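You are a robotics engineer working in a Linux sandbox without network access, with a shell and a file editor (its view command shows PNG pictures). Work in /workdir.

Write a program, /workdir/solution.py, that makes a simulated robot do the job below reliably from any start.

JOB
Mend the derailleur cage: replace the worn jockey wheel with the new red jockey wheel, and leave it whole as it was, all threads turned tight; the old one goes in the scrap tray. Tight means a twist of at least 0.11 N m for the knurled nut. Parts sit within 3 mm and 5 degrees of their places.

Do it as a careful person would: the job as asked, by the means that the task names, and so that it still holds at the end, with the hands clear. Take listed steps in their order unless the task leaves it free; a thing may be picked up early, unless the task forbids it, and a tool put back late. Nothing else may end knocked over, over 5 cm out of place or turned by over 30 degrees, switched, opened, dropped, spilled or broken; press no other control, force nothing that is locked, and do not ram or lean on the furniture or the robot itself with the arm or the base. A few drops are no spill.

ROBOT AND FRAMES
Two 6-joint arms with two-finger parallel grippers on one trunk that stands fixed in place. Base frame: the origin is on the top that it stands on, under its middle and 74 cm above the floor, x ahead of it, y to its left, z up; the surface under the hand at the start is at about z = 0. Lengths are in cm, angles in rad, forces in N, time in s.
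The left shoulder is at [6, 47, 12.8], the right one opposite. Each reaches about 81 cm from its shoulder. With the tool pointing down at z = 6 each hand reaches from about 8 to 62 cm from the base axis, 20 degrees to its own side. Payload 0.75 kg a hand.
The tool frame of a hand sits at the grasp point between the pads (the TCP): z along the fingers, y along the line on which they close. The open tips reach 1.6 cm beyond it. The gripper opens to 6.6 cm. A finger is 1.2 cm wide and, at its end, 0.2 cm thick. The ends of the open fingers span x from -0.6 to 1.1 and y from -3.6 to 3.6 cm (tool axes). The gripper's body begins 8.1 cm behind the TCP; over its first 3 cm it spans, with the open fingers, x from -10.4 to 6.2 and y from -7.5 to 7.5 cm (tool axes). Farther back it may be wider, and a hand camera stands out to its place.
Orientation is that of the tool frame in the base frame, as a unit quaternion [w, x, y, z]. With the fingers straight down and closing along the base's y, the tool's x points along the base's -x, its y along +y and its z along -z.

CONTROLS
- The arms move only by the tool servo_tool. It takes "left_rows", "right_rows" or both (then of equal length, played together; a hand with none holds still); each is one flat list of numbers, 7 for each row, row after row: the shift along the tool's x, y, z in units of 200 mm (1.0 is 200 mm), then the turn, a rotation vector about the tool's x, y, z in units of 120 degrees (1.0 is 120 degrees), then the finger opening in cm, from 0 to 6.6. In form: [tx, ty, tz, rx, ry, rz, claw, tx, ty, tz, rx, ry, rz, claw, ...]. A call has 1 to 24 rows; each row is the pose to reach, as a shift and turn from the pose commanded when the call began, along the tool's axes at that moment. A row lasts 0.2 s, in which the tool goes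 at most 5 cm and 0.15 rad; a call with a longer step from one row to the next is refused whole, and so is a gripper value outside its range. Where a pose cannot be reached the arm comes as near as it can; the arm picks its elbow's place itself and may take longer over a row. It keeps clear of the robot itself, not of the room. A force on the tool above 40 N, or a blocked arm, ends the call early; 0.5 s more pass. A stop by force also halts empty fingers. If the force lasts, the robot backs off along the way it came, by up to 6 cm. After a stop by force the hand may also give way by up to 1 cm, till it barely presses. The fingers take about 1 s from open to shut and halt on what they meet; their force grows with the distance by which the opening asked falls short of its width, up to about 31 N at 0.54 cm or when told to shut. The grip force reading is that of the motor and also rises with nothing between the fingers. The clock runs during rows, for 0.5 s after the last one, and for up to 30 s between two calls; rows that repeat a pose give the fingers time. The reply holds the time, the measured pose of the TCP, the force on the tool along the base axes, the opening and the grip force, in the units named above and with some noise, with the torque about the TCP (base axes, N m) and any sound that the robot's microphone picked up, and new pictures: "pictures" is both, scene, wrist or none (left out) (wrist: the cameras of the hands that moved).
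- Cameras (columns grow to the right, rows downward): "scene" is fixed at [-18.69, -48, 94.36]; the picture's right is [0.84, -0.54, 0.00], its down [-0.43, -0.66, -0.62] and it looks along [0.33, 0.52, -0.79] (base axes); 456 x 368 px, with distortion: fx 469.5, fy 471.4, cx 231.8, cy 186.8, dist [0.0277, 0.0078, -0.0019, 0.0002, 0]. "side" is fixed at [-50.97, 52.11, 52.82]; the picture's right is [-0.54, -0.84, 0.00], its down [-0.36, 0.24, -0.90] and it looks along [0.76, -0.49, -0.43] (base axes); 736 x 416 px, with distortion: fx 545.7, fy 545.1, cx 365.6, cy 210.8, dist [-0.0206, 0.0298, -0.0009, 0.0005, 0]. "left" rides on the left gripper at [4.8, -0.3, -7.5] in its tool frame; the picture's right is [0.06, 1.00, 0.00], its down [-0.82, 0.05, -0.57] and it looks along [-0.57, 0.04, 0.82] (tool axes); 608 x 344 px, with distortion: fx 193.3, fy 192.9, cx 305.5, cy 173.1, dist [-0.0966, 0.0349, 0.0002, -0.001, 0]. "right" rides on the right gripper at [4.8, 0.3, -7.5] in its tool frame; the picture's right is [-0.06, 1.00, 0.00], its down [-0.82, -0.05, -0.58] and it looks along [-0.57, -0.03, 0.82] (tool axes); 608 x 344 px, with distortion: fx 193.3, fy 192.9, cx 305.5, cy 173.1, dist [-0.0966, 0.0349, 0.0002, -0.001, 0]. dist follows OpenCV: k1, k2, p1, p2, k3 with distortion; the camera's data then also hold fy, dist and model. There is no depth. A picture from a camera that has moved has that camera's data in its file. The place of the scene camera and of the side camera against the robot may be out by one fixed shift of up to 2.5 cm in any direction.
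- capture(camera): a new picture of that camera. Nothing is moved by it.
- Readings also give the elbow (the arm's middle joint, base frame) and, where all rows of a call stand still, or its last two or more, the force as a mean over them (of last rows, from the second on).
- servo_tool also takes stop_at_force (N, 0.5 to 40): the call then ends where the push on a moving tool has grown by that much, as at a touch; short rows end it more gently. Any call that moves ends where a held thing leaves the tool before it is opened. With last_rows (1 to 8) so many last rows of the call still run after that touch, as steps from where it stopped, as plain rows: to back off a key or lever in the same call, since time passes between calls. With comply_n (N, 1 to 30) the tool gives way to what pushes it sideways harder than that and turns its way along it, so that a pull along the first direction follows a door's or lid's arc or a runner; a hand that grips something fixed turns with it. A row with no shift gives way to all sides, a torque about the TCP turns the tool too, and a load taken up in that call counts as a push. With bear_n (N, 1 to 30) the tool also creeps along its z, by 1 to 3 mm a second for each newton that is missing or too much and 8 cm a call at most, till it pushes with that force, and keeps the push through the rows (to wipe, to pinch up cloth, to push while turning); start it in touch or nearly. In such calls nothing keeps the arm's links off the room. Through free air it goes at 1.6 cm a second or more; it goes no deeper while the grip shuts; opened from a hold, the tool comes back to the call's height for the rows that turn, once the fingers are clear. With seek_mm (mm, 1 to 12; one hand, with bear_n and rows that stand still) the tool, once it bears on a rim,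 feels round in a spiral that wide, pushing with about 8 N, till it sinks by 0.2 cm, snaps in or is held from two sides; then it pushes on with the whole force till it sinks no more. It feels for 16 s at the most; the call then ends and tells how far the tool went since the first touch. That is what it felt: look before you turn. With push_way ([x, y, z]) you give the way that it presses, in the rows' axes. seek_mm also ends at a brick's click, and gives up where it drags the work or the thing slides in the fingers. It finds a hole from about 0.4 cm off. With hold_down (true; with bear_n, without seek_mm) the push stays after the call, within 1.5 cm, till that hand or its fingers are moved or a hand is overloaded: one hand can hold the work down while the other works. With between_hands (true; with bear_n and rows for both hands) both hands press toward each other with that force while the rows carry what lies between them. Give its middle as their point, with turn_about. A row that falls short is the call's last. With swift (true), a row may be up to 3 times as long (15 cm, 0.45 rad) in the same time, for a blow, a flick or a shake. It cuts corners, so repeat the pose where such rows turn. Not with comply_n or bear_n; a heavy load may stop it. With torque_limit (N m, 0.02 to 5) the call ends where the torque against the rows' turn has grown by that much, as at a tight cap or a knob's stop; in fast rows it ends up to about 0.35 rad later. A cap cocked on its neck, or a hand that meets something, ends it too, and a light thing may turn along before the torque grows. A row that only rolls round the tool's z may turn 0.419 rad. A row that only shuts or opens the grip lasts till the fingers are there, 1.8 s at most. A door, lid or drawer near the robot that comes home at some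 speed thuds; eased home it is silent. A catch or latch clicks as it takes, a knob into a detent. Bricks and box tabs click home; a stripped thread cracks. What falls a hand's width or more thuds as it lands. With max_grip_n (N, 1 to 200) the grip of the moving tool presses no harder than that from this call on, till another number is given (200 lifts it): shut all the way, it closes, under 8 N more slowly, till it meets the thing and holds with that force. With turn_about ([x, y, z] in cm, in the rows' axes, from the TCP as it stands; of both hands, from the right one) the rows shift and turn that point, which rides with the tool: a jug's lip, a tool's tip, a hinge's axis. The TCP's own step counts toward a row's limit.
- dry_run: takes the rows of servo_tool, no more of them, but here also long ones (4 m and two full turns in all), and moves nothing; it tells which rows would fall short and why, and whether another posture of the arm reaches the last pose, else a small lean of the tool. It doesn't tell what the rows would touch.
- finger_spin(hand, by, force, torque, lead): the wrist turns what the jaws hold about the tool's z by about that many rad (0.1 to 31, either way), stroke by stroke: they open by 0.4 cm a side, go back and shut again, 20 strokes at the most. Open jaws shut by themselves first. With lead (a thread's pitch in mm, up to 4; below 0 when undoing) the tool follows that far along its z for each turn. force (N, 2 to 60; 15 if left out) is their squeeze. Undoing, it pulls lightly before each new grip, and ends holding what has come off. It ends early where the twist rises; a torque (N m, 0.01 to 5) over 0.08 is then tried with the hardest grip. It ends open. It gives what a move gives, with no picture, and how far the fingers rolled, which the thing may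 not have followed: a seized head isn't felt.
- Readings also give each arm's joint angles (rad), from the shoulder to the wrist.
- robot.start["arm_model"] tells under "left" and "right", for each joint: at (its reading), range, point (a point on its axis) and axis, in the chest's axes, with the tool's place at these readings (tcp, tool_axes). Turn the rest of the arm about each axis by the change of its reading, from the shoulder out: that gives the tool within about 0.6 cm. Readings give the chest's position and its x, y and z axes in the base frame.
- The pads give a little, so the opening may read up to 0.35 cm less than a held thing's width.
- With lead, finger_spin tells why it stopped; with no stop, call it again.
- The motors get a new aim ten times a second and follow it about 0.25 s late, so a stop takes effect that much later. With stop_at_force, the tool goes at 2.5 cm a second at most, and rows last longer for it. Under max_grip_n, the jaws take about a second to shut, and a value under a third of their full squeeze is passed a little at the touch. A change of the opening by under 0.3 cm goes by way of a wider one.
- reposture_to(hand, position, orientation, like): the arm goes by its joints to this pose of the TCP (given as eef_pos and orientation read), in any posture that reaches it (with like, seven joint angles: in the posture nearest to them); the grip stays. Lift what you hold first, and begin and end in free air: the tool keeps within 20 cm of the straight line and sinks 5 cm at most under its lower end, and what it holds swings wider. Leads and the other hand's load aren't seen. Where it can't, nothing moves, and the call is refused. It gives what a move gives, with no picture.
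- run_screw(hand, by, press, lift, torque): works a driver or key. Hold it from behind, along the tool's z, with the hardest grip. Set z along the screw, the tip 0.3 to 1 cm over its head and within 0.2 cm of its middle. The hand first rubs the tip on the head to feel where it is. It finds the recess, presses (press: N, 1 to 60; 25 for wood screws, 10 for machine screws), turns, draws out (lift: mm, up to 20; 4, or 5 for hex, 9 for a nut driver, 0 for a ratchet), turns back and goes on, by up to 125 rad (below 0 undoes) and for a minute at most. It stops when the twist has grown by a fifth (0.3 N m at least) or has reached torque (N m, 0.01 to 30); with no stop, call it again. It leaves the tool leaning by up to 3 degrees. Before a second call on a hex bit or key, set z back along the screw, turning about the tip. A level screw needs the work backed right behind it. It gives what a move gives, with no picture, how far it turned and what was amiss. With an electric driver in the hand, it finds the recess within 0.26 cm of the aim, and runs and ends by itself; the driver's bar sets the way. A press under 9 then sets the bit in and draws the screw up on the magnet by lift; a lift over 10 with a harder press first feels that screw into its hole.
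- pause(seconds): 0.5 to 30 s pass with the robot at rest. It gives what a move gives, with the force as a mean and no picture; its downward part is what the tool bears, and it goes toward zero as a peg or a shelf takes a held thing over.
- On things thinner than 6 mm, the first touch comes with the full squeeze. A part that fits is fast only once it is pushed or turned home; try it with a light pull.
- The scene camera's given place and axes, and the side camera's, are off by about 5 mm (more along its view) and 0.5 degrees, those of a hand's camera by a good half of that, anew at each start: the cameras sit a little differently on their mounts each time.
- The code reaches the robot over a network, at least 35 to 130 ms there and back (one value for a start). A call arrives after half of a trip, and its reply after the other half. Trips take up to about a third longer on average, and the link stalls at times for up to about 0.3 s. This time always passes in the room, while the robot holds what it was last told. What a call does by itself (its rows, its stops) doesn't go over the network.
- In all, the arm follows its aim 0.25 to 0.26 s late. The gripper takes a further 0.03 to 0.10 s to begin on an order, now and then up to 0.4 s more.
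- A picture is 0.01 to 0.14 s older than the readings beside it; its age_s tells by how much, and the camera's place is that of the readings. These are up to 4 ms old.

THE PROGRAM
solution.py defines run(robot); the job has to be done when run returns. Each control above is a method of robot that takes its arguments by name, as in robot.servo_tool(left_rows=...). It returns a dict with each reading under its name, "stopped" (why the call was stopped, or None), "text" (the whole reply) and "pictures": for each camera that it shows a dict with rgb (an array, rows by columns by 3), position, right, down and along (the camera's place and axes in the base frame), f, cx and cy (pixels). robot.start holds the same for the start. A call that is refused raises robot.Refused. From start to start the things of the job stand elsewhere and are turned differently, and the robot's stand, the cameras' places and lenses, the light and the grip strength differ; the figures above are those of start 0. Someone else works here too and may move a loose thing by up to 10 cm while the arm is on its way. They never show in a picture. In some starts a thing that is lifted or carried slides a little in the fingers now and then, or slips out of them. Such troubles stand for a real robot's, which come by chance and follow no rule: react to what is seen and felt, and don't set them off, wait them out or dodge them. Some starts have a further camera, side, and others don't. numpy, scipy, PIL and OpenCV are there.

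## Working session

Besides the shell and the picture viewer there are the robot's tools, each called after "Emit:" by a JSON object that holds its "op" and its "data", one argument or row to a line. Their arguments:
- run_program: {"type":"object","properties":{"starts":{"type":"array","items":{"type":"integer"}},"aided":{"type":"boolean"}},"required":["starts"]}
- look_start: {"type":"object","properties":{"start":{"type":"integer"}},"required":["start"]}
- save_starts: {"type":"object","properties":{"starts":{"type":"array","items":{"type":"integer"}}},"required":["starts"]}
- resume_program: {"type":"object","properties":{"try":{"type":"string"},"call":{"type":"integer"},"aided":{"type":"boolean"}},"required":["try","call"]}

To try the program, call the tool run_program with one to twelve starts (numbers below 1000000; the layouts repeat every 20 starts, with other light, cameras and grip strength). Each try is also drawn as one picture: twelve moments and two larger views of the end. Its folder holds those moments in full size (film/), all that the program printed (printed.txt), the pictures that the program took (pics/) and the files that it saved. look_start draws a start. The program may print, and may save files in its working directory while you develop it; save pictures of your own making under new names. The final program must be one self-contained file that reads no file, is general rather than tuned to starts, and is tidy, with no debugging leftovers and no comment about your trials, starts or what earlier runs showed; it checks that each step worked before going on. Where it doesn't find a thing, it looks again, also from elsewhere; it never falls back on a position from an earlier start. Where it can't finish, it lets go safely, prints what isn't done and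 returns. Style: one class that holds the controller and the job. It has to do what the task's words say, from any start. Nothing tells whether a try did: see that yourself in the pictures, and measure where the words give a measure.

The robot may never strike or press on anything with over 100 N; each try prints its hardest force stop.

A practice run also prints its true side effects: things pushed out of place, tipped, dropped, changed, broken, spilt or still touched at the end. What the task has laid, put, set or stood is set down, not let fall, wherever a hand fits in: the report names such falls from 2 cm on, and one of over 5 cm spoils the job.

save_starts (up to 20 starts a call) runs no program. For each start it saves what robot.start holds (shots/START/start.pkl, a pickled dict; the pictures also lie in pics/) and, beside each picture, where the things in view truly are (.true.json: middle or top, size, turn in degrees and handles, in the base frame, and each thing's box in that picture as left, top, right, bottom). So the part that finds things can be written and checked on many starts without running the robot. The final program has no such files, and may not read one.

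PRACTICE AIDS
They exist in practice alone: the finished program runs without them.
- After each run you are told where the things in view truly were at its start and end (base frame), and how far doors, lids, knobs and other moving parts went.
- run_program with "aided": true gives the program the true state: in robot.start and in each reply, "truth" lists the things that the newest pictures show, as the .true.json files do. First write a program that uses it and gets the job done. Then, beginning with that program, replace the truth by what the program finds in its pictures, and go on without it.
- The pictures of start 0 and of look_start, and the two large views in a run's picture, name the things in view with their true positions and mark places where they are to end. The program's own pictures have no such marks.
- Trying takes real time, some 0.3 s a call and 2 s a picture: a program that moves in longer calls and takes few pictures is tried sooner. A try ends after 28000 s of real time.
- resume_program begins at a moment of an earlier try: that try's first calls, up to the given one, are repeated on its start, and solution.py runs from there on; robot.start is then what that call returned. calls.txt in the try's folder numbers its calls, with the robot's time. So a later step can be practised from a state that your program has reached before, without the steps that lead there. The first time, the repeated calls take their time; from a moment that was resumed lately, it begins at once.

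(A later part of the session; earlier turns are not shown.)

```bash
cd /workdir && ls && cat mk.sh && wc -l src/* && cat src/10_geo.py src/30_ctl.py
```

```text
__pycache__
dev
mk.sh
pics
runs
shots
solution.py
src
start0
tools_truth.py
v
#!/bin/bash
# mk.sh [experiment]  -> dev build
cd /workdir; cat src/[1-8]*.py src/90_dev.py ${1:+dev/$1.py} > solution.py; python3 -m py_compile solution.py
  127 src/10_geo.py
  204 src/20_vis.py
   94 src/25_parts.py
  181 src/30_ctl.py
  372 src/40_job.py
   45 src/90_dev.py
 1023 total
"""Mend a derailleur cage: swap its worn jockey wheel for the new red one.

Lengths are in cm and poses are 4 x 4 matrices. Unless said otherwise they are
given in the jig frame: its origin is on the table under the middle of the cage,
y runs along the cage and z points up.
"""
from types import SimpleNamespace as Record

import cv2
import numpy as np
from scipy.spatial.transform import Rotation

UP = np.array([0.0, 0.0, 1.0])
JOINTS = [0, 1, 3, 4, 5, 6]
FRICTION = np.array([4.3, 10., 6.5, 0.7, 0.5, 4.5]) * 1e-3  # rad by which a joint trails its aim
SAG = np.array([0, 20 / 45, 9 / 30, 0, 0, 0]) * 1e-3        # rad for each cm of overhang
TIP = 1.63                                                  # finger tips beyond the TCP
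OPEN = 6.6
CLEAR = 11.5                                                # TCP height that carries a part over the cage

# Edges of one finger in the tool frame, with y counted from its pad: start, end, free side.
FINGER_EDGES = [
    ([0.80, 0.0, 1.60], [-0.12, 0.0, 1.60], [0, -1, 0]),
    ([-0.15, 0.003, 1.60], [-2.30, 0.599, -4.36], [0, -1, 0]),
    ([0.84, 0.308, 1.49], [1.65, 1.913, -2.36], [0, 1, 0]),
    ([-1.72, 2.502, -4.85], [-1.22, 2.311, -3.68], [0, -1, 0]),
    ([2.505, 1.53, -4.375], [2.555, 2.66, -4.33], [0, 0, 1]),
]

BOARD_X, BOARD_Y, BOARD_TOP, BOARD_BEVEL = (-4.0, 8.5), (-8.0, 11.5), 1.5, 0.15
SCREW_INSET, SCREW_RADIUS, SCREW_TOP = 1.2, 0.38, 1.53
STUDS = np.array([[0, -4.2, 0], [0, 4.2, 0]])
STUD_TOP, PITCH = 7.75, 0.1
TIGHT = 0.14  # N m, with a margin over the 0.11 asked for
REST_TOP = 1.8
TRAY_HALF, TRAY_FLOOR, TRAY_TOP = np.array([5.0, 6.5]), 0.4, 3.0


# ---------------------------------------------------------------- geometry

def turn(vector):
    return Rotation.from_rotvec(vector).as_matrix()


def rotvec(matrix):
    return Rotation.from_matrix(matrix).as_rotvec()


def norm(vector):
    return np.linalg.norm(vector, axis=-1)


def pose(place=(0, 0, 0), axes=np.eye(3)):
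    result = np.eye(4)
    result[:3, :3] = Rotation.from_matrix(axes).as_matrix()
    result[:3, 3] = place
    return result


def upright(place, yaw=0.0):
    return pose(place, turn(UP * yaw))


def hanging(place, yaw=0.0):
    """A tool pose with the fingers down; at yaw 0 they close along y."""
    return upright(place, yaw) @ np.diag([-1.0, 1, -1, 1])


def inv(matrix):
    return np.linalg.inv(matrix)


def carry(frame, points):
    return np.asarray(points, float) @ frame[:3, :3].T + frame[:3, 3]


def gap(start, end):
    """Shift and turn that lead from one pose to another."""
    return np.r_[end[:3, 3] - start[:3, 3], rotvec(end[:3, :3] @ start[:3, :3].T)]


def nudged(frame, step):
    step = np.r_[step, np.zeros(6 - len(step))]
    return pose(frame[:3, 3] + step[:3], turn(step[3:]) @ frame[:3, :3])


def yaw_of(frame):
    return np.arctan2(-frame[0, 1], frame[1, 1])


def wrapped(angle, period=2 * np.pi):
    return (angle + period / 2) % period - period / 2


def beyond_board(points):
    """How far points lie outside the jig's board, seen from above; below zero over it."""
    bounds = np.array([BOARD_X, BOARD_Y])
    return (abs(points[..., :2] - bounds.mean(1)) - np.ptp(bounds, axis=1) / 2).max(-1)


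def forward(chain, angles):
    """Tool pose and Jacobian of an arm, in the base frame."""
    frame, axes, points = np.eye(4), [], []
    for axis, point, angle in zip(chain.axes, chain.points, angles - chain.angles):
        axes.append(frame[:3, :3] @ axis)
        points.append(carry(frame, point))
        hinge = np.eye(4)
        hinge[:3, :3] = cv2.Rodrigues(axis * angle)[0]
        hinge[:3, 3] = point - hinge[:3, :3] @ point
        frame = frame @ hinge
    tool = frame @ chain.tool
    return tool, np.c_[np.cross(axes, tool[:3, 3] - points), axes].T


def inverse(chain, goal, angles):
    """Joint angles near the given ones that bring the tool to the goal."""
    for _ in range(40):
        tool, jacobian = forward(chain, angles)
        step = np.linalg.solve(jacobian.T @ jacobian + 1e-5 * np.eye(6), jacobian.T @ gap(tool, goal))
        angles = angles + step / max(1.0, norm(step) / 0.4)
        if norm(step) < 1e-3:
            break
    return angles


def sag(chain, angles):
    return SAG * forward(chain, angles)[1][2]


class CageMender:
    """Drives both arms through the repair."""

    def __init__(self, robot):
        self.robot = robot
        self.reply = robot.start
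        self.right, self.left = self.make_arm("right"), self.make_arm("left")

    # ------------------------------------------------------------ arms

    def make_arm(self, name):
        model = self.reply["arm_model"][name]
        chest = pose(self.reply["chest position"], np.array(self.reply["chest axes"]).T)
        axes = np.array(model["axis"])[JOINTS] @ chest[:3, :3].T
        chain = Record(angles=np.array(model["at"])[JOINTS], points=carry(chest, model["point"])[JOINTS],
                       axes=axes / norm(axes)[:, None], tool=chest @ pose(model["tcp"], np.array(model["tool_axes"]).T))
        arm = Record(name=name, chain=chain, base=np.eye(4), offsets=np.zeros(6), lag=np.zeros(6),
                     claw=OPEN, sightings=[], load=None, hold=None)
        picture = self.robot.capture(camera=name)["pictures"][name]
        black = picture["rgb"][-30:, np.r_[30:100, -100:-30]].mean((0, 1))
        arm.gains = black.mean() / black
        arm.mount = inv(self.read_tool(arm)) @ camera_pose(picture)
        arm.finger_fits = [Record(frame=arm.mount, information=np.diag(np.repeat([0.4, 0.007], 3) ** -2.0))]
        return arm

    def read(self, arm, key):
        return np.array(self.reply[f"{arm.name}_{key}"], float)

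    def read_tool(self, arm):
        axes = Rotation.from_quat(np.roll(self.read(arm, "orientation"), -1)).as_matrix()
        return pose(self.read(arm, "eef_pos"), axes)

    def angles(self, arm):
        return inverse(arm.chain, self.read_tool(arm), self.read(arm, "joint angles")[JOINTS])

    def tool(self, arm):
        """Where the tool truly is, as far as the calibration knows."""
        return arm.base @ forward(arm.chain, self.angles(arm) + arm.offsets)[0]

    def move(self, arm, goal, claw=None, stride=3.0, rest=1, touching=False, **options):
        """Go straight to the goal, leading each joint by its sag and friction. False if stopped."""
        arm.claw = arm.claw if claw is None else claw
        chain, start, angles = arm.chain, self.tool(arm), self.angles(arm)
        spin = np.r_[0, 0, 0, UP] * (wrapped(yaw_of(goal) - yaw_of(start) - angles[5]) + angles[5])
        way = gap(start, nudged(goal, -spin))
        count = int(max(norm(way[:3]) / stride, (norm(way[3:]) + norm(spin)) / 0.12)) + 1
        aims = [angles + sag(chain, angles) + arm.lag]
        for k in range(1, count + 1):
            stage = nudged(nudged(start, way * k / count), spin * k / count)
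            ahead = inverse(chain, inv(arm.base) @ stage, angles + arm.offsets) - arm.offsets
            arm.lag = np.clip(arm.lag + 4 * (ahead - angles), -FRICTION, FRICTION)
            angles = ahead
            aims.append(angles + sag(chain, angles) + arm.lag)
        aims += aims[-1:] * rest
        for first in range(0, len(aims) - 1, 24):
            origin, *rows = [forward(chain, aim)[0] for aim in aims[first:first + 25]]
            if not self.servo(arm, [gap(np.eye(4), inv(origin) @ row) for row in rows], **options):
                return False
        arm.lag = np.clip(arm.lag + angles - self.angles(arm), *np.outer([-1, 1], FRICTION + 0.06 * touching))
        return True

    def servo(self, arm, steps, **options):
        rows = [float(value) for step in steps for value in (*step[:3] / 20, *step[3:] / np.radians(120), arm.claw)]
        self.reply = self.robot.servo_tool(**{f"{arm.name}_rows": rows}, **options)
        if self.reply["stopped"]:
            arm.lag = np.zeros(6)
        if arm.load and self.read(arm, "gripper_width") < arm.load.width - 0.45:
            part, arm.load = arm.load, None
            part.frame, part.stud = pose(self.tool(arm)[:3, 3] * [1, 1, 0]), None
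            raise RuntimeError(f"the {part.name} slipped out of the fingers")
        return not self.reply["stopped"]

    def settle(self, arm, goal, within=0.05, tries=12):
        """Correct the tool's place until it rests on the goal."""
        for _ in range(tries):
            miss = gap(self.tool(arm), goal)
            if max(norm(miss[:2]), abs(miss[2]), 3 * norm(miss[3:])) < within:
                return True
            if norm(self.read(arm, "contact_force")) > 11 or not self.move(arm, goal):
                break
        return False

    def roll(self, arm, angle, rise=0.0, pace=0.4, **options):
        """Turn the tool about its own axis, anticlockwise as seen from above."""
        shares = np.linspace(0, 1, int(abs(angle) / pace) + 2)[1:, None]
        arm.lag[5] = -np.sign(angle) * FRICTION[5]
        return self.servo(arm, shares * [0, 0, -rise, 0, 0, -angle], **options)

    def fingers(self, arm, claw, **options):
        arm.claw = claw
        self.servo(arm, np.zeros((2, 6)), **options)
        return float(self.read(arm, "gripper_width"))

    # ------------------------------------------------------------ calibration

    def look(self, arm):
        picture = self.robot.capture(camera=arm.name)["pictures"][arm.name]
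        view = make_view(picture, self.tool(arm) @ arm.mount, arm.gains)
        mask_fingers(view, self.tool(arm), float(self.read(arm, "gripper_width")))
        return view

    def sight_fingers(self, arm, view):
        """Learn how the camera sits on the hand from the outline of the empty fingers."""
        own = Record(**{**vars(view), "camera": arm.mount, "clear": np.ones_like(view.clear)})
        outline = finger_outline(float(self.read(arm, "gripper_width")))
        fit = fit_outline(own, outline, arm.mount, np.repeat([0.4, 0.007], 3), (30, 20, 12, 8, 4, 2, 2))
        if fit.count > 60 and fit.share > 0.8:
            arm.finger_fits.append(Record(frame=arm.mount @ inv(fit.frame) @ arm.mount, information=fit.information))

    def sight_board(self, arm, view, reaches=(6, 3, 2)):
        """Fix the camera's pose by the jig's board and refine the calibration with it."""
        for stage in (reaches, (2, 2)):
            fit = fit_outline(view, board_outline(view), view.camera, np.repeat([2.0, 0.1], 3), stage)
            view.camera = view.camera @ inv(fit.frame) @ view.camera
        good = fit.count > 90 and fit.share > 0.8
        if good:
            blur = inv(fit.information + 1e-3 * np.eye(6)) + np.diag(np.repeat([0.015, 0.001], 3) ** 2)
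            arm.sightings.append(Record(angles=self.angles(arm), frame=view.camera, information=inv(blur)))
            self.calibrate(arm)
        view.camera = self.tool(arm) @ arm.mount
        return good

    def calibrate(self, arm):
        """Fit the joints' zero errors, the base's pose and the camera's mount to all sightings."""
        def lever(offset):
            matrix = np.eye(6)
            matrix[:3, 3:] = np.cross(np.eye(3), offset).T
            return matrix

        for _ in range(4):
            level = np.r_[0, 0, arm.base[2, 3], np.cross(UP, arm.base[:3, 2])]
            doubt = np.array([0.05] * 6 + [5, 5, 0.5, 0.02, 0.02, 0.3])
            terms = [(np.eye(18)[:12], -np.r_[arm.offsets, level], np.diag(doubt ** -2))]
            terms += [(np.eye(18)[12:], gap(arm.mount, fit.frame), fit.information) for fit in arm.finger_fits]
            for sighting in arm.sightings:
                tool, jacobian = forward(arm.chain, sighting.angles + arm.offsets)
                tool = arm.base @ tool
                camera = tool @ arm.mount
                slopes = np.c_[lever(camera[:3, 3] - tool[:3, 3]) @ np.kron(np.eye(2), arm.base[:3, :3]) @ jacobian,
                               lever(camera[:3, 3] - arm.base[:3, 3]), np.kron(np.eye(2), tool[:3, :3])]
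                terms.append((slopes, gap(camera, sighting.frame), sighting.information))
            step = np.linalg.solve(sum(slopes.T @ weight @ slopes for slopes, _, weight in terms),
                                   sum(slopes.T @ weight @ miss for slopes, miss, weight in terms))
            arm.offsets = arm.offsets + step[:6]
            arm.base, arm.mount = nudged(arm.base, step[6:12]), nudged(arm.mount, step[12:])
            if norm(step) < 0.1:
                break

    def find_jig(self, arm):
        """Find the jig with this hand's camera; from then on the arm works in the jig frame."""
        middle = (self.left.chain.points[0] + self.right.chain.points[0]) / 2 * [1, 1, 0] + [8, 0, 0]
        fixed = [make_view(picture, camera_pose(picture), 1.0)
                 for name, picture in self.robot.start["pictures"].items() if name in ("scene", "side")]
        guesses = sorted((find_board(view, middle) for view in fixed), key=lambda guess: -guess[1])
        spots = [jig[:3, 3] for jig, _ in guesses if norm(jig[:3, 3] - middle) < 15]
        side = np.sign(arm.chain.points[0, 1])
        for spot in spots + [middle + [0, side * y, 0] for y in (0, 12, -6)]:
            self.move(arm, hanging([max(spot[0], middle[0] - 2), spot[1] + 4 * side, 17]), OPEN, rest=2)
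            view = self.look(arm)
            self.sight_fingers(arm, view)
            arm.base = inv(find_board(view, spot)[0])
            view.camera = self.tool(arm) @ arm.mount
            if self.sight_board(arm, view, (25, 25, 15, 8, 4)):
                return
            arm.base = np.eye(4)
        raise RuntimeError("the derailleur's jig was not found")

    def get_bearings(self, arm):
        """Calibrate an arm by looking at the jig from several sides."""
        self.find_jig(arm)
        side = np.sign(arm.chain.points[0, 1])
        for x, y, z, yaw, claw in ((0, 2, 12, 0, 4.5), (0, -4, 12, 0.3, OPEN), (1, 4, 12, -0.8, 3.0), (2, 9, 12, -1.5, OPEN),
                                   (2, 3, 16, -1.5, 4.5), (0, 9, 12, -0.4, OPEN)):
            self.move(arm, hanging([x, side * y, z], side * yaw), claw, rest=3)
            view = self.look(arm)
            self.sight_fingers(arm, view)
            self.sight_board(arm, view, (25, 15, 8, 4))
        if len(arm.sightings) < 4 or len(arm.finger_fits) < 3:
            raise RuntimeError(f"the {arm.name} hand could not be calibrated")
```

```bash
cd /workdir && cat src/40_job.py
```

```text
    # ------------------------------------------------------------ finding things

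    def travel(self, arm, goal, claw=None):
        """Go to the goal over the top of the cage."""
        tool = self.tool(arm)
        if norm(gap(tool, goal)[:2]) > 1 or norm(gap(tool, goal)[3:]) > 0.1:
            if tool[2, 3] < CLEAR - 0.5:
                self.move(arm, nudged(tool, UP * (CLEAR - tool[2, 3])), stride=1.5)
            self.move(arm, nudged(goal, UP * max(CLEAR - goal[2, 3], 0)), claw)
        if not self.move(arm, goal, claw, stride=1.5, rest=2) or norm(gap(self.tool(arm), goal)[:3]) > 1.5:
            raise RuntimeError(f"the {arm.name} hand did not get there")

    def easy_yaw(self, arm, place):
        """The yaw at which the wrist is in the middle of its range."""
        way = place - carry(arm.base, arm.chain.points[0])
        return np.arctan2(way[1], way[0])

    def look_down(self, arm, place, yaw, height=CLEAR):
        """Put the camera nearly over a place and look."""
        goal = hanging([*place[:2], height], yaw)
        self.travel(arm, goal @ pose([0.16 * (height + 7.5 - place[2]) - arm.mount[0, 3], 0, 0]),
                    None if arm.load else OPEN)
        return self.look(arm)

    def parking_place(self, arm, part):
        """A bare place near the cage with room for the part and the fingers."""
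        if part.name == "nut":
            return np.array([5.8, -4.0 + 4 * (part is self.nuts[1]), BOARD_TOP])
        cell = 0.25
        for centre in np.array([[4.0, -18, 0], [10, -8, 0], [8, -26, 0]]):
            points, colours, seen = plan_view(self.look_down(arm, centre, np.pi / 2, 18), centre, 20, cell)
            tint = warmth(cv2.blur(colours, (3, 3)))
            table = np.median(tint[seen & (tint < 0)])
            bare = (seen & (abs(tint - table) < 0.45 * abs(table)) & (beyond_board(points) > 0)).astype(np.uint8)
            if not part.round:
                bare = cv2.erode(bare, np.ones((int(7 / cell), 1)))
            room = cv2.distanceTransform(bare, cv2.DIST_L2, 5) * cell
            in_base = carry(inv(arm.base), points)
            fit = ((room > 3.4) & (norm(in_base) > 17) & (in_base[..., 0] < 25)
                   & (abs(norm((in_base - arm.chain.points[0])[..., :2]) - 36) < 14))
            if fit.any():
                return points[fit][(norm(points - STUDS[0]) - 2 * np.minimum(room, 4.5))[fit].argmin()]
        raise RuntimeError("there is no room to put it down")

    def locate(self, arm, part):
        """Find a loose part, first where it was last seen and then all round."""
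        last = part.frame[:3, 3]
        places = [(last, CLEAR, 12)] + [(np.array([x, y, 0.0]), 18, 16) for x, y in ((4, -18), (4, -4), (4, 8), (8, -28))]
        for place, height, reach in places:
            yaw = 0 if beyond_board(place) < 0 else self.easy_yaw(arm, place)
            view = self.look_down(arm, place, yaw, height)
            for guess in spot_part(view, part, np.r_[place[:2], min(last[2], REST_TOP)], reach)[:3]:
                if guess.match > 0.6 and self.examine(arm, part, guess.frame):
                    return
        raise RuntimeError(f"the {part.name} was not found")

    def examine(self, arm, part, frame):
        """Fix a part's pose from two views, the second with the hand ready above it."""
        rays = []
        for ready in (False, True):
            yaw = self.grip_yaw(arm, part, frame)
            if ready:
                self.travel(arm, hanging(frame[:3, 3] + UP * (part.height + TIP + 2.5), yaw), min(part.width + 2, OPEN))
            view = self.look(arm) if ready else self.look_down(arm, frame[:3, 3], yaw)
            guesses = spot_part(view, part, frame[:3, 3], 2)
            if not guesses or guesses[0].match < 0.65:
                return False
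            frame = fit_part(view, part, guesses[0].frame).frame
        part.frame = frame
        return True

    def grip_yaw(self, arm, part, frame):
        place = frame[:3, 3]
        easy = self.easy_yaw(arm, place)
        if not part.round:
            return easy + wrapped(yaw_of(frame) + np.pi / 2 - easy, np.pi)
        if beyond_board(place) < 0:
            return 0.0

        def awkwardness(yaw):
            corners = carry(inv(arm.base) @ hanging(place, yaw), [[-10.4, y, 0] for y in (-5, 0, 5)])
            return abs(yaw - easy) + max(0, 9 - norm(corners[:, :2]).min()) + max(0, corners[:, 0].max() - 29)

        return min(easy + np.linspace(-1.5, 1.5, 13), key=awkwardness)

    def find_tray(self, arm):
        """The middle of the scrap tray's floor."""
        place = self.tray
        for offset in ([0, 0, 0], [0, 0, 0], [0, 0, 0], [8, 0, 0], [0, -8, 0], [0, 0, 0]):
            view = self.look_down(arm, place + offset, self.easy_yaw(arm, place), 20)
            points, colours, seen = plan_view(view, np.r_[place[:2], TRAY_TOP], 25, 0.25)
            count, labels, stats, _ = cv2.connectedComponentsWithStats(((brass(colours) > 0.7) & seen).astype(np.uint8))
            if count > 1 and stats[1:, -1].max() > 400:
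                middle, size, _ = cv2.minAreaRect(points[labels == 1 + stats[1:, -1].argmax()][:, :2].astype(np.float32))
                place = np.r_[middle, TRAY_FLOOR]
                if np.all(abs(np.sort(size) - 2 * TRAY_HALF) < 2):
                    self.tray = place
                    return place
        raise RuntimeError("the scrap tray was not found")

    # ------------------------------------------------------------ handling

    def grip(self, arm, part, yaw):
        """Come down round a part and shut the fingers on it."""
        goal = hanging(part.frame[:3, 3] + UP * (part.bite + TIP), yaw)
        above = nudged(goal, UP * 1.4)
        self.travel(arm, above, min(part.width + 1.3, OPEN))
        self.settle(arm, above, 0.15)
        self.move(arm, nudged(goal, UP * 0.05), stride=0.5)
        self.settle(arm, goal, 0.06)
        miss = gap(self.tool(arm), goal)
        if norm(miss[:2]) > 0.3 or abs(miss[2]) > 0.4 * part.height:
            raise RuntimeError(f"the fingers did not get round the {part.name}")
        if not -0.4 < self.fingers(arm, 0) - part.width < 0.15:
            raise RuntimeError(f"the fingers did not shut on the {part.name}")
        self.take(arm, part)

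    def take(self, arm, part):
        """Note that the fingers hold the part, and how."""
        tool = self.tool(arm)
        arm.load, arm.hold = part, inv(tool) @ upright(part.frame[:3, 3], yaw_of(tool) - np.pi / 2)
        arm.hold[1, 3] = 0

    def lift(self, arm, height):
        tool = self.tool(arm)
        goal = nudged(tool, UP * height)
        self.move(arm, nudged(tool, UP * 1.0), stride=0.3, touching=True)
        if self.tool(arm)[2, 3] < tool[2, 3] + 0.3 or not self.move(arm, goal, stride=0.5):
            raise RuntimeError(f"the {arm.load.name} is stuck")
        arm.load.stud = None

    def check_hold(self, arm):
        """See how the part lies in the fingers."""
        part, tool, view = arm.load, self.tool(arm), self.look(arm)
        fit = fit_part(view, part, tool @ arm.hold)
        out('hold', part.name, gap(arm.hold, inv(tool) @ fit.frame) * [1, 1, 1, 57, 57, 57], fit.count, '%.2f %.2f' % (fit.share, fit.cover), true_hold(self, arm))  # DEV
        if fit.cover > 0.55:
            arm.hold = inv(tool) @ fit.frame
        return view

    def holding_at(self, arm, place, yaw):
        """The tool pose that brings the held part's foot level onto a place."""
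        return upright(place, yaw - np.pi / 2) @ inv(arm.hold)

    def foot(self, arm):
        return (self.tool(arm) @ arm.hold)[:3, 3]

    def push(self, arm):
        return self.read(arm, "contact_force")[2]

    def let_go(self, arm):
        part, tool = arm.load, self.tool(arm)
        part.frame, arm.load = tool @ arm.hold, None
        self.move(arm, tool, touching=True)
        self.fingers(arm, min(part.width + 1.3, OPEN))
        self.move(arm, nudged(tool, UP * 3), stride=1.0)

    def set_down(self, arm, place):
        """Lower the held part till it stands on the place, and let go."""
        part = arm.load
        goal = self.holding_at(arm, place, self.grip_yaw(arm, part, pose(place)))
        self.travel(arm, nudged(goal, UP * 4))
        self.move(arm, nudged(goal, UP * 0.5), stride=0.5, stop_at_force=14)
        self.settle(arm, nudged(goal, UP * 0.3), 0.15)
        for depth in (0.0, 0.15, 0.3, 0.5):
            if self.foot(arm)[2] > place[2] + 0.8:
                raise RuntimeError("something is in the way")
            self.move(arm, nudged(goal, -UP * depth), stride=0.2, touching=True)
            if self.push(arm) > 3.5:
                break
        self.let_go(arm)
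        part.frame[2, 3] = place[2]

    def slide_on(self, arm, place, yaw):
        """Lower the held part over the stud onto its place, backing off and aiming anew where it catches."""
        part = arm.load
        self.travel(arm, self.holding_at(arm, np.r_[place[:2], STUD_TOP + 1], yaw))
        self.sight_board(arm, self.check_hold(arm))
        level, catches = STUD_TOP + 0.15, 0
        while catches < 24:
            aim = place + 0.045 * np.sqrt(max(catches - 2, 0)) * turn(UP * 2.4 * catches)[0]
            self.settle(arm, self.holding_at(arm, np.r_[aim[:2], level], yaw), 0.05 if level > STUD_TOP else 0.08)
            level = max(level - 0.45, place[2] - 0.1)
            self.move(arm, self.holding_at(arm, np.r_[aim[:2], level], yaw), stride=0.15, touching=True)
            reached = self.foot(arm)[2]
            out('peck', part.name, catches, self.foot(arm) - place, '%.2f' % (level - place[2]), self.read(arm, 'contact_force'))  # DEV
            if reached < place[2] + 0.12:
                return
            if self.push(arm) > 3.5:
                level, catches = reached + 0.15, catches + 1
                self.move(arm, self.holding_at(arm, np.r_[aim[:2], level], yaw))
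        raise RuntimeError(f"the {part.name} does not go over the stud")

    # ------------------------------------------------------------ steps of the job

    def unscrew(self, arm, nut):
        """Turn a nut back, half a turn at a time, till a light pull lifts it."""
        self.travel(arm, hanging(nut.stud + UP * CLEAR), 3.0)
        self.sight_board(arm, self.look(arm))
        for _ in range(24):
            self.grip_nut(arm, nut, 0)
            self.roll(arm, np.pi, PITCH / 2)
            nut.frame[2, 3] = min(nut.frame[2, 3] + PITCH / 2, STUD_TOP)
            if nut.frame[2, 3] > STUD_TOP - 0.2 and self.comes_up(arm, nut):
                return
            self.fingers(arm, 3.0)
            self.roll(arm, -np.pi)
        raise RuntimeError("the nut does not come off")

    def grip_nut(self, arm, nut, yaw):
        goal = hanging(nut.frame[:3, 3] + UP * (nut.bite + TIP), yaw)
        self.move(arm, goal, stride=0.5)
        self.settle(arm, goal, 0.09)
        if not -0.4 < self.fingers(arm, 0) - nut.width < 0.15:
            raise RuntimeError("the fingers did not shut on the nut")

    def comes_up(self, arm, nut):
        """Pull lightly on a gripped nut."""
        tool = self.tool(arm)
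        self.take(arm, nut)
        self.move(arm, nudged(tool, UP * 0.35), touching=True)
        if self.tool(arm)[2, 3] < tool[2, 3] + 0.15 and self.push(arm) > -6:
            self.move(arm, nudged(tool, UP * 0.7), touching=True)
        if self.tool(arm)[2, 3] > tool[2, 3] + 0.15:
            return True
        arm.load = None
        self.move(arm, nudged(tool, -UP * 0.05), touching=True)
        return False

    def take_off(self, arm, part):
        """Take a part off its stud, or pick it up where it lies."""
        if part.stud is None:
            self.locate(arm, part)
            self.grip(arm, part, self.grip_yaw(arm, part, part.frame))
            self.lift(arm, 4)
        else:
            if part.name == "nut":
                self.unscrew(arm, part)
            else:
                yaw = 0 if part.round else np.pi / 2
                self.travel(arm, hanging(part.stud + UP * CLEAR, yaw), min(part.width + 1.3, OPEN))
                self.sight_board(arm, self.look(arm))
                self.grip(arm, part, yaw)
            self.lift(arm, STUD_TOP + 1.5 - part.frame[2, 3])
        self.check_hold(arm)

    def put_aside(self, part):
        place = self.parking_place(self.right, part)
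        self.take_off(self.right, part)
        self.set_down(self.right, place)

    def step_back(self, arm):
        """Take an arm out of the other's way."""
        side = np.sign(arm.chain.points[0, 1])
        self.travel(arm, arm.base @ hanging([16, side * 27, 20], -side * 1.0))

    def scrap(self, wheel):
        self.step_back(self.right)
        self.find_tray(self.left)
        self.take_off(self.left, wheel)
        self.set_down(self.left, self.find_tray(self.left))
        self.step_back(self.left)

    def put_on(self, part, stud):
        arm = self.right
        self.take_off(arm, part)
        self.slide_on(arm, stud + UP * part.seat, 0 if part.round else np.pi / 2)
        self.let_go(arm)
        part.stud = stud
        self.look(arm)

    def start_nut(self, arm, nut, stud):
        """Set a nut on its stud and turn it till it withstands a pull."""
        top, sweep = stud + UP * STUD_TOP, np.pi + 0.8
        self.travel(arm, self.holding_at(arm, top + UP, np.pi))
        for _ in range(6):
            self.sight_board(arm, self.check_hold(arm))
            self.settle(arm, self.holding_at(arm, top + 0.15 * UP, np.pi), 0.05, 20)
            for depth in (0.1, 0.25, 0.4):
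                self.move(arm, self.holding_at(arm, top - depth * UP, np.pi), stride=0.1, touching=True)
                if self.push(arm) > 4:
                    break
            out('nut at', self.foot(arm) - top)  # DEV
            self.roll(arm, -sweep, pace=0.25)
            nut.frame = pose(np.r_[stud[:2], self.foot(arm)[2]])
            if not self.comes_up(arm, nut):
                nut.stud = stud
                self.fingers(arm, 3.0)
                self.roll(arm, sweep)
                return
            self.roll(arm, sweep)
        raise RuntimeError("the nut does not take the thread")

    def screw_on(self, nut, stud):
        arm = self.right
        if nut.stud is None:
            self.take_off(arm, nut)
            self.start_nut(arm, nut, stud)
        else:
            self.travel(arm, hanging(stud + UP * CLEAR, np.pi), 3.0)
        snug = False
        for _ in range(24):
            self.grip_nut(arm, nut, np.pi / 2 if snug else np.pi)
            start = self.angles(arm)[5]
            if not snug:
                snug = not self.roll(arm, -np.pi, -PITCH / 2, pace=0.2, torque_limit=0.09)
            elif not self.roll(arm, -0.5, pace=0.05, torque_limit=TIGHT):
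                self.roll(arm, -0.3, pace=0.05)
                break
            else:
                snug = False
            turned = self.angles(arm)[5] - start
            nut.frame[2, 3] = max(nut.frame[2, 3] - PITCH * turned / (2 * np.pi), nut.seat)
            self.fingers(arm, 3.0)
            self.roll(arm, turned)
        else:
            raise RuntimeError("the nut does not come tight")
        self.fingers(arm, 3.0)
        self.move(arm, nudged(self.tool(arm), UP * 3), stride=1.0)

    def get_ready(self):
        for arm in (self.left, self.right):
            place = self.tool(arm)[:3, 3]
            self.move(arm, hanging([20, place[1], max(place[2], 27)]))
            self.step_back(arm)
        for arm in (self.left, self.right):
            self.get_bearings(arm)
            self.step_back(arm)

    def recover(self):
        for arm in (self.left, self.right):
            tool = self.tool(arm)
            if not arm.load and arm.claw == 0:
                self.fingers(arm, min(self.read(arm, "gripper_width") + 1.3, OPEN))
            if tool[2, 3] < CLEAR:
                self.move(arm, nudged(tool, UP * (CLEAR - tool[2, 3])), stride=0.5)
            self.look(arm); out(truth('nut', 'plate', 'seal', 'cover', 'wheel'))  # DEV
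            if arm.load:
                self.set_down(arm, self.parking_place(arm, arm.load))
        self.step_back(self.left)

    def attempt(self, what, step, *things):
        for count in range(4):
            try:
                if count:
                    self.recover()
                step(*things)
                return True
            except (RuntimeError, self.robot.Refused) as mishap:
                print(len(LOG), end=' '); out('MISHAP', what, mishap)  # DEV
                print(f"Trouble while trying to {what}: {mishap}.")
        return False

    def run(self):
        self.get_ready()
        stud = STUDS[0]
        self.tray = np.array([0, 25, TRAY_FLOOR])
        self.nuts = [make_part("nut", place) for place in STUDS]
        plate = make_part("cage plate", np.zeros(3))
        cover, seal, worn = (make_part(name, stud) for name in ("dust cover", "bearing seal", "worn wheel"))
        new = make_part("new wheel")
        new.frame = pose([0, -20, REST_TOP])
        steps = [(f"take the {part.name} off", self.put_aside, part) for part in (*self.nuts, plate, cover, seal)]
        steps += [("put the worn wheel in the scrap tray", self.scrap, worn)]
        steps += [(f"put the {part.name} on", self.put_on, part, stud) for part in (new, seal, cover)]
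        steps += [("put the cage plate on", self.put_on, plate, np.zeros(3))]
        steps += [("screw a nut on tight", self.screw_on, nut, place) for nut, place in zip(self.nuts, STUDS)]
        while steps and self.attempt(*steps[0]):
            steps.pop(0)
        self.step_back(self.right)
        print("Not done: " + "; ".join(step[0] for step in steps) if steps else "The cage is mended.")
```

```bash
cd /workdir && cat src/20_vis.py src/25_parts.py
```

```text
# ---------------------------------------------------------------- pictures

def make_view(picture, camera, gains):
    lens = np.array([[picture["f"], 0, picture["cx"]],
                     [0, picture.get("fy", picture["f"]), picture["cy"]], [0, 0, 1]])
    return Record(image=(picture["rgb"] * gains).astype(np.float32), camera=camera, lens=lens,
                  dist=np.array(picture.get("dist", np.zeros(5)), float),
                  clear=np.ones(picture["rgb"].shape[:2], np.uint8))


def camera_pose(picture):
    return pose(picture["position"], np.array([picture[key] for key in ("right", "down", "along")]).T)


def project(view, points):
    local = carry(inv(view.camera), points)
    depth = np.maximum(local[..., 2], 0.05)
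    x, y = local[..., 0] / depth, local[..., 1] / depth
    k1, k2, p1, p2, k3 = view.dist
    r = np.minimum(x * x + y * y, 4.0)
    bulge = 1 + r * (k1 + r * (k2 + r * k3))
    bent = np.stack([x * bulge + 2 * p1 * x * y + p2 * (r + 2 * x * x),
                     y * bulge + p1 * (r + 2 * y * y) + 2 * p2 * x * y], -1)
    return np.clip(bent * np.diag(view.lens)[:2] + view.lens[:2, 2], -1e4, 1e4)


def in_frame(view, pixels, margin=4):
    return np.all((pixels > margin) & (pixels < np.array(view.image.shape[1::-1]) - 1 - margin), axis=-1)


def sample(image, pixels):
    pixels = pixels.astype(np.float32)
    return cv2.remap(image, pixels[..., 0], pixels[..., 1], cv2.INTER_LINEAR, borderMode=cv2.BORDER_REPLICATE)


def plan_view(view, centre, reach, cell):
    """The picture laid on the level plane through centre: points, colours, and which are seen."""
    steps = np.arange(-reach, reach + cell / 2, cell)
    x, y = np.meshgrid(steps, steps)
    points = np.stack([x, y, 0 * x], -1) + centre
    pixels = project(view, points)
    return points, sample(view.image, pixels), in_frame(view, pixels, 1) & (sample(view.clear, pixels) > 0)


def warmth(colour):
    return (colour[..., 0] - colour[..., 2]) / (colour.sum(-1) + 30)


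def yellowness(colour):
    return (np.minimum(colour[..., 0], colour[..., 1]) - colour[..., 2]) / (colour.sum(-1) + 60)


def redness(colour):
    return (colour[..., 0] - colour[..., 1]) / (colour.sum(-1) + 30)


def is_wood(colour):
    return (warmth(colour) > 0.1) & (yellowness(colour) < 0.17) & (redness(colour) < 0.25)


def board_edge(inside, outside):
    return (warmth(inside) - warmth(outside)) * (warmth(inside) > 0.1) * (warmth(outside) < 0.0)


def screw_edge(inside, outside):
    pale = (abs(warmth(inside)) < 0.09) & (inside.sum(-1) > 0.7 * outside.sum(-1))
    return (warmth(outside) - warmth(inside)) * (warmth(outside) > 0.1) * pale


def black_edge(inside, outside):
    black = (np.ptp(inside, axis=-1) < 25) & (inside.max(-1) < 110)
    return (outside.sum(-1) - inside.sum(-1)) / (outside.sum(-1) + 30) * black


def straight(start, end, outward, count):
    """A straight edge as points, tangents and outward directions."""
    start, end = np.array(start, float), np.array(end, float)
    points = start + (np.arange(count)[:, None] + 0.5) / count * (end - start)
    return np.stack(np.broadcast_arrays(points, (end - start) / norm(end - start), np.array(outward, float)))


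def ring(centre, radius, count=36):
    """A round edge in the same form; a negative radius makes it a hole."""
    angles = np.arange(count) * 2 * np.pi / count
    outward = np.c_[np.cos(angles), np.sin(angles), 0 * angles]
    return np.stack([centre + radius * outward, np.cross(UP, outward), outward])


def silhouette(edge, height, frame, view):
    """The outline of an upright wall: its top edge where it faces away, else its foot."""
    points, tangents, outward = edge @ frame[:3, :3].T
    points = points + frame[:3, 3]
    facing = ((view.camera[:3, 3] - points) * outward).sum(1) > 0
    return np.stack([points - height * facing[:, None] * frame[:3, 2], tangents, outward])


def board_outline(view):
    (x0, x1), (y0, y1), z = BOARD_X, BOARD_Y, BOARD_TOP - BOARD_BEVEL
    sides = [straight([x, y0, z], [x, y1, z], [way, 0, 0], 60) for x, way in ((x0, -1), (x1, 1))]
    sides += [straight([x0, y, z], [x1, y, z], [0, way, 0], 36) for y, way in ((y0, -1), (y1, 1))]
    screws = [ring([x, y, SCREW_TOP], SCREW_RADIUS, 12)
              for x in (x0 + SCREW_INSET, x1 - SCREW_INSET) for y in (y0 + SCREW_INSET, y1 - SCREW_INSET)]
    return [(silhouette(np.hstack(sides), z, np.eye(4), view), board_edge), (np.hstack(screws), screw_edge)]


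def finger_outline(opening):
    one = np.hstack([straight(*edge, int(4 + 3 * norm(np.subtract(*edge[:2])))) for edge in FINGER_EDGES])
    one[0, :, 1] += opening / 2
    return [(np.hstack([one, one * [1, -1, 1]]), black_edge)]


def mask_fingers(view, tool, opening):
    """Mark the pixels behind the fingers as not seen."""
    tip, inner, outer, _, knuckle = np.array(FINGER_EDGES)[:, :2] + [0, opening / 2, 0]
    for side in (-1, 1):
        corners = project(view, carry(tool, np.array([inner[1], tip[1], tip[0], outer[1], knuckle[1]]) * [1, side, 1]))
        beyond = [corners[-1] + [side * 400, 0], corners[0] + [side * 400, 400], corners[0] + [0, 400]]
        cv2.fillPoly(view.clear, [np.vstack([corners, beyond]).round().astype(np.int32)], 0)


def find_edges(image, pixels, normals, reach, rate):
    """For each pixel, how far along its normal the best rated colour step lies, and its rating."""
    step, half = 0.25, 8
    span = int(reach / step) + 2 * half
    along = np.arange(-span, span + 1) * step
    across = normals[:, ::-1] * [-0.7, 0.7]
    profile = sum(sample(image, (pixels + k * across)[:, None] + along[None, :, None] * normals[:, None])
                  for k in (-1, 0, 1)) / 3

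    def shifted(by):
        return profile[:, 2 * half + by:len(along) - 2 * half + by]

    inside, outside, offsets = shifted(-half), shifted(half), along[2 * half:-2 * half]
    change = outside - inside
    change = change / ((change ** 2).sum(-1, keepdims=True) + 1e-6)
    steep = np.clip(((shifted(3) - shifted(-3)) * change).sum(-1), 0, 1)
    rating = np.maximum(rate(inside, outside), 0) * steep * (1 - 0.4 * (offsets / reach) ** 2)
    row, best = np.arange(len(pixels)), rating.argmax(1)
    window = profile[row[:, None], best[:, None] + np.arange(half, 3 * half + 1)]
    share = ((window - inside[row, best][:, None]) * change[row, best][:, None]).sum(-1)
    return offsets[best] + (0.5 - np.clip(share, 0.2, 0.8)).sum(1) * step / 0.6, rating[row, best]


def fit_outline(view, outline, frame, doubt, reaches):
    """Move an outline, which rides with the frame, onto the picture's edges.

    doubt holds the six standard deviations of the frame's place and turn. The result holds
    the moved frame, the information that the picture gave, and how many points fit.
    """
    edges = np.hstack([edge for edge, _ in outline])
    bounds = np.cumsum([0] + [edge.shape[1] for edge, _ in outline])
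    step, prior = np.zeros(6), np.diag(np.asarray(doubt, float) ** -2)

    def drawn(by, offset=0.0):
        return project(view, carry(nudged(frame, by) @ inv(frame), edges[0] + offset))

    for reach in reaches:
        pixels = drawn(step)
        normals = (drawn(step, 0.01 * edges[1]) - pixels)[:, ::-1] * [1, -1]
        normals *= (np.sign((normals * (drawn(step, 0.01 * edges[2]) - pixels)).sum(1))
                    / (norm(normals) + 1e-12))[:, None]
        offsets, ratings = np.hstack([find_edges(view.image, pixels[a:b], normals[a:b], reach, rate)
                                      for (_, rate), a, b in zip(outline, bounds, bounds[1:])])
        visible = in_frame(view, pixels) & (sample(view.clear, (pixels + 3 * normals)[None])[0] > 0)
        usable = (ratings > 0.05) & visible
        found = pixels + offsets[:, None] * normals
        slopes = np.array([((drawn(step + 1e-4 * axis) - pixels) * normals).sum(1) / 1e-4 for axis in np.eye(6)]).T
        for _ in range(5):
            misses = ((drawn(step) - found) * normals).sum(1)
            weights = usable / (1 + (4 * misses / reach) ** 2) * (2 / reach) ** 2
            information = slopes.T * weights @ slopes
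            step -= np.linalg.solve(information + prior, slopes.T @ (weights * misses) + prior @ step)
    fits = usable & (abs(misses) < 1.0)
    return Record(frame=nudged(frame, step), information=information, count=fits.sum(),
                  share=fits.sum() / max(usable.sum(), 1), cover=fits.sum() / max(visible.sum(), 1),
                  drawn=drawn(step), found=found, fits=fits, usable=usable)


def find_board(view, centre):
    """Rough pose of the jig in the view's frame, by matching a wooden rectangle, and the match (up to 1)."""
    cell = 0.5
    points, colours, seen = plan_view(view, np.r_[centre[:2], BOARD_TOP], 45, cell)
    dark = np.ptp(colours, axis=-1) < 0.15 * colours.max(-1) + 5
    votes = np.where(is_wood(colours), 1, np.where(dark | (warmth(colours) > 0.1), 0, -1)) * seen
    steps = np.arange(-14, 14.1, cell)
    grid = np.stack(np.meshgrid(steps, steps), -1)
    half = np.array([np.ptp(BOARD_X), np.ptp(BOARD_Y)]) / 2
    middle = np.array([np.mean(BOARD_X), np.mean(BOARD_Y), BOARD_TOP])
    best = (-1, None, 0)
    for yaw in np.arange(-np.pi / 2, np.pi / 2, np.pi / 36):
        beyond = (abs(grid @ turn(UP * yaw)[:2, :2]) - half).max(-1)
        inner, outer = beyond < 0, (beyond > 0.5) & (beyond < 2.5)
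        match = cv2.filter2D(votes.astype(np.float32), -1, (inner / inner.sum() - outer / outer.sum()) / 2)
        peak = np.unravel_index(match.argmax(), match.shape)
        if match[peak] > best[0]:
            best = (match[peak], points[peak], yaw)

    def brass_seen(jig):
        return sum((yellowness(plan_view(view, carry(jig, stud + 8.2 * UP), 2, 0.2)[1]) > 0.17).mean() ** 0.5
                   for stud in STUDS)

    return max((upright(best[1], best[2] + flip) @ pose(-middle) for flip in (0, np.pi)), key=brass_seen), best[0]


# ---------------------------------------------------------------- parts

def brass(colour):
    return np.clip((yellowness(colour) - 0.11) / 0.08, 0, 1.5)


def green(colour):
    return np.clip((colour[..., 1] - colour[..., ::2].max(-1)) / (colour.sum(-1) + 30) / 0.07, 0, 1.5)


def red(colour):
    return np.clip((redness(colour) - 0.15) / 0.15, 0, 1.5)


def brown(colour):
    return np.clip(warmth(colour) / 0.08, 0, 1.5)


def pale(colour):
    return np.log(colour.min(-1) + 15) / 0.25


def dark(colour):
    return -np.log(colour.max(-1) + 15) / 0.25


def feature(edge, tone, wall=0.0, margin=0.2):
    """An edge of a part's top face: the tone falls across it; wide margins mark a ragged edge."""
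    return Record(edge=edge, tone=tone, wall=wall, margin=margin)


def plate_features():
    end = ring(STUDS[1], 1.45, 24)[:, 1:7]
    quarter = np.hstack([straight([0.97, 0, 0], [0.97, 1.9, 0], [1, 0, 0], 4),
                         straight([0.97, 1.9, 0], [1.42, 3.9, 0], [1, 0, 0], 5), end])
    rim = np.hstack([quarter * [x, y, 1] for x in (-1, 1) for y in (-1, 1)])
    return [feature(rim, dark, 0.4)]


def make_part(name, stud=None):
    """A part: seat is the height of its foot in the cage, bite that of the finger tips above its foot."""
    origin = np.zeros(3)
    seat, height, width, bite, features = {
        "nut": (7.12, 1.08, 1.9, 0.3, [feature(ring(origin, 0.92), brass, 1.08)]),
        "cage plate": (6.7, 0.42, 0.62, 0.6, plate_features()),
        "dust cover": (6.23, 0.45, 2.1, 0.08, [feature(ring(origin, 1.05), pale, 0.2),
                                               feature(ring(origin, -0.5, 12), pale)]),
        "bearing seal": (5.83, 0.4, 2.7, 0.08, [feature(ring(origin, 1.35), green, 0.4),
                                                feature(ring(origin, -0.48, 12), green, 0.2)]),
        "worn wheel": (5.02, 0.8, 5.45, 0.0, [feature(ring(origin, 2.3), dark, margin=0.8),
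                                              feature(ring(origin, -0.92), brown)]),
        "new wheel": (5.02, 0.8, 5.45, 0.1, [feature(ring(origin, 2.3), red, margin=0.8),
                                             feature(ring(origin, -0.92), red)]),
    }[name]
    return Record(name=name, seat=seat, height=height, width=width, bite=bite, features=features,
                  round=name != "cage plate", stud=stud, frame=None if stud is None else pose(stud + seat * UP))


def spot_part(view, part, centre, reach):
    """Likely poses of the part's foot on the level of centre, best first."""
    cell = max(0.07, reach / 160)
    points, colours, seen = plan_view(view, centre + part.height * UP, reach + 6.5, cell)
    border, size = int(6.4 / cell), len(points)
    tones = [np.where(seen, item.tone(colours), np.nan).astype(np.float32) for item in part.features]

    def shifted(image, offset):
        column, row = border + np.round(offset[:2] / cell).astype(int)
        return image[row:row + size - 2 * border, column:column + size - 2 * border]

    def match(yaw):
        total, count = 0, 0
        for item, tone in zip(part.features, tones):
            for point, _, outward in zip(*item.edge @ turn(UP * yaw).T):
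                fall = shifted(tone, point - item.margin * outward) - shifted(tone, point + item.margin * outward)
                total, count = total + np.nan_to_num(np.clip(fall, -0.5, 1), nan=0.3), count + 1
        return cv2.GaussianBlur(total / count, (0, 0), 0.07 / cell)

    yaws = np.zeros(1) if part.round else np.arange(-np.pi / 2, np.pi / 2, np.pi / 48)
    matches = np.array([match(yaw) for yaw in yaws])
    best, places, found = matches.max(0), shifted(points, np.zeros(2)) - part.height * UP, []
    while best.max() > 0.5 and len(found) < 5:
        peak = np.unravel_index(best.argmax(), best.shape)
        found.append(Record(frame=upright(places[peak], yaws[matches.argmax(0)[peak]]), match=best[peak]))
        best[norm(places - places[peak]) < 2] = 0
    return found


def fit_part(view, part, frame, doubt=(0.3, 0.3, 1e-3, 1e-4, 1e-4, 0.1), reaches=(5, 3, 2)):
    outline = [(silhouette(item.edge, item.wall, frame @ pose(part.height * UP), view),
                lambda inside, outside, tone=item.tone: 0.15 * (tone(inside) - tone(outside)))
               for item in part.features if item.margin < 0.5]
    return fit_outline(view, outline, frame, np.r_[doubt[:5], 1e-4 if part.round else doubt[5]], reaches)
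```

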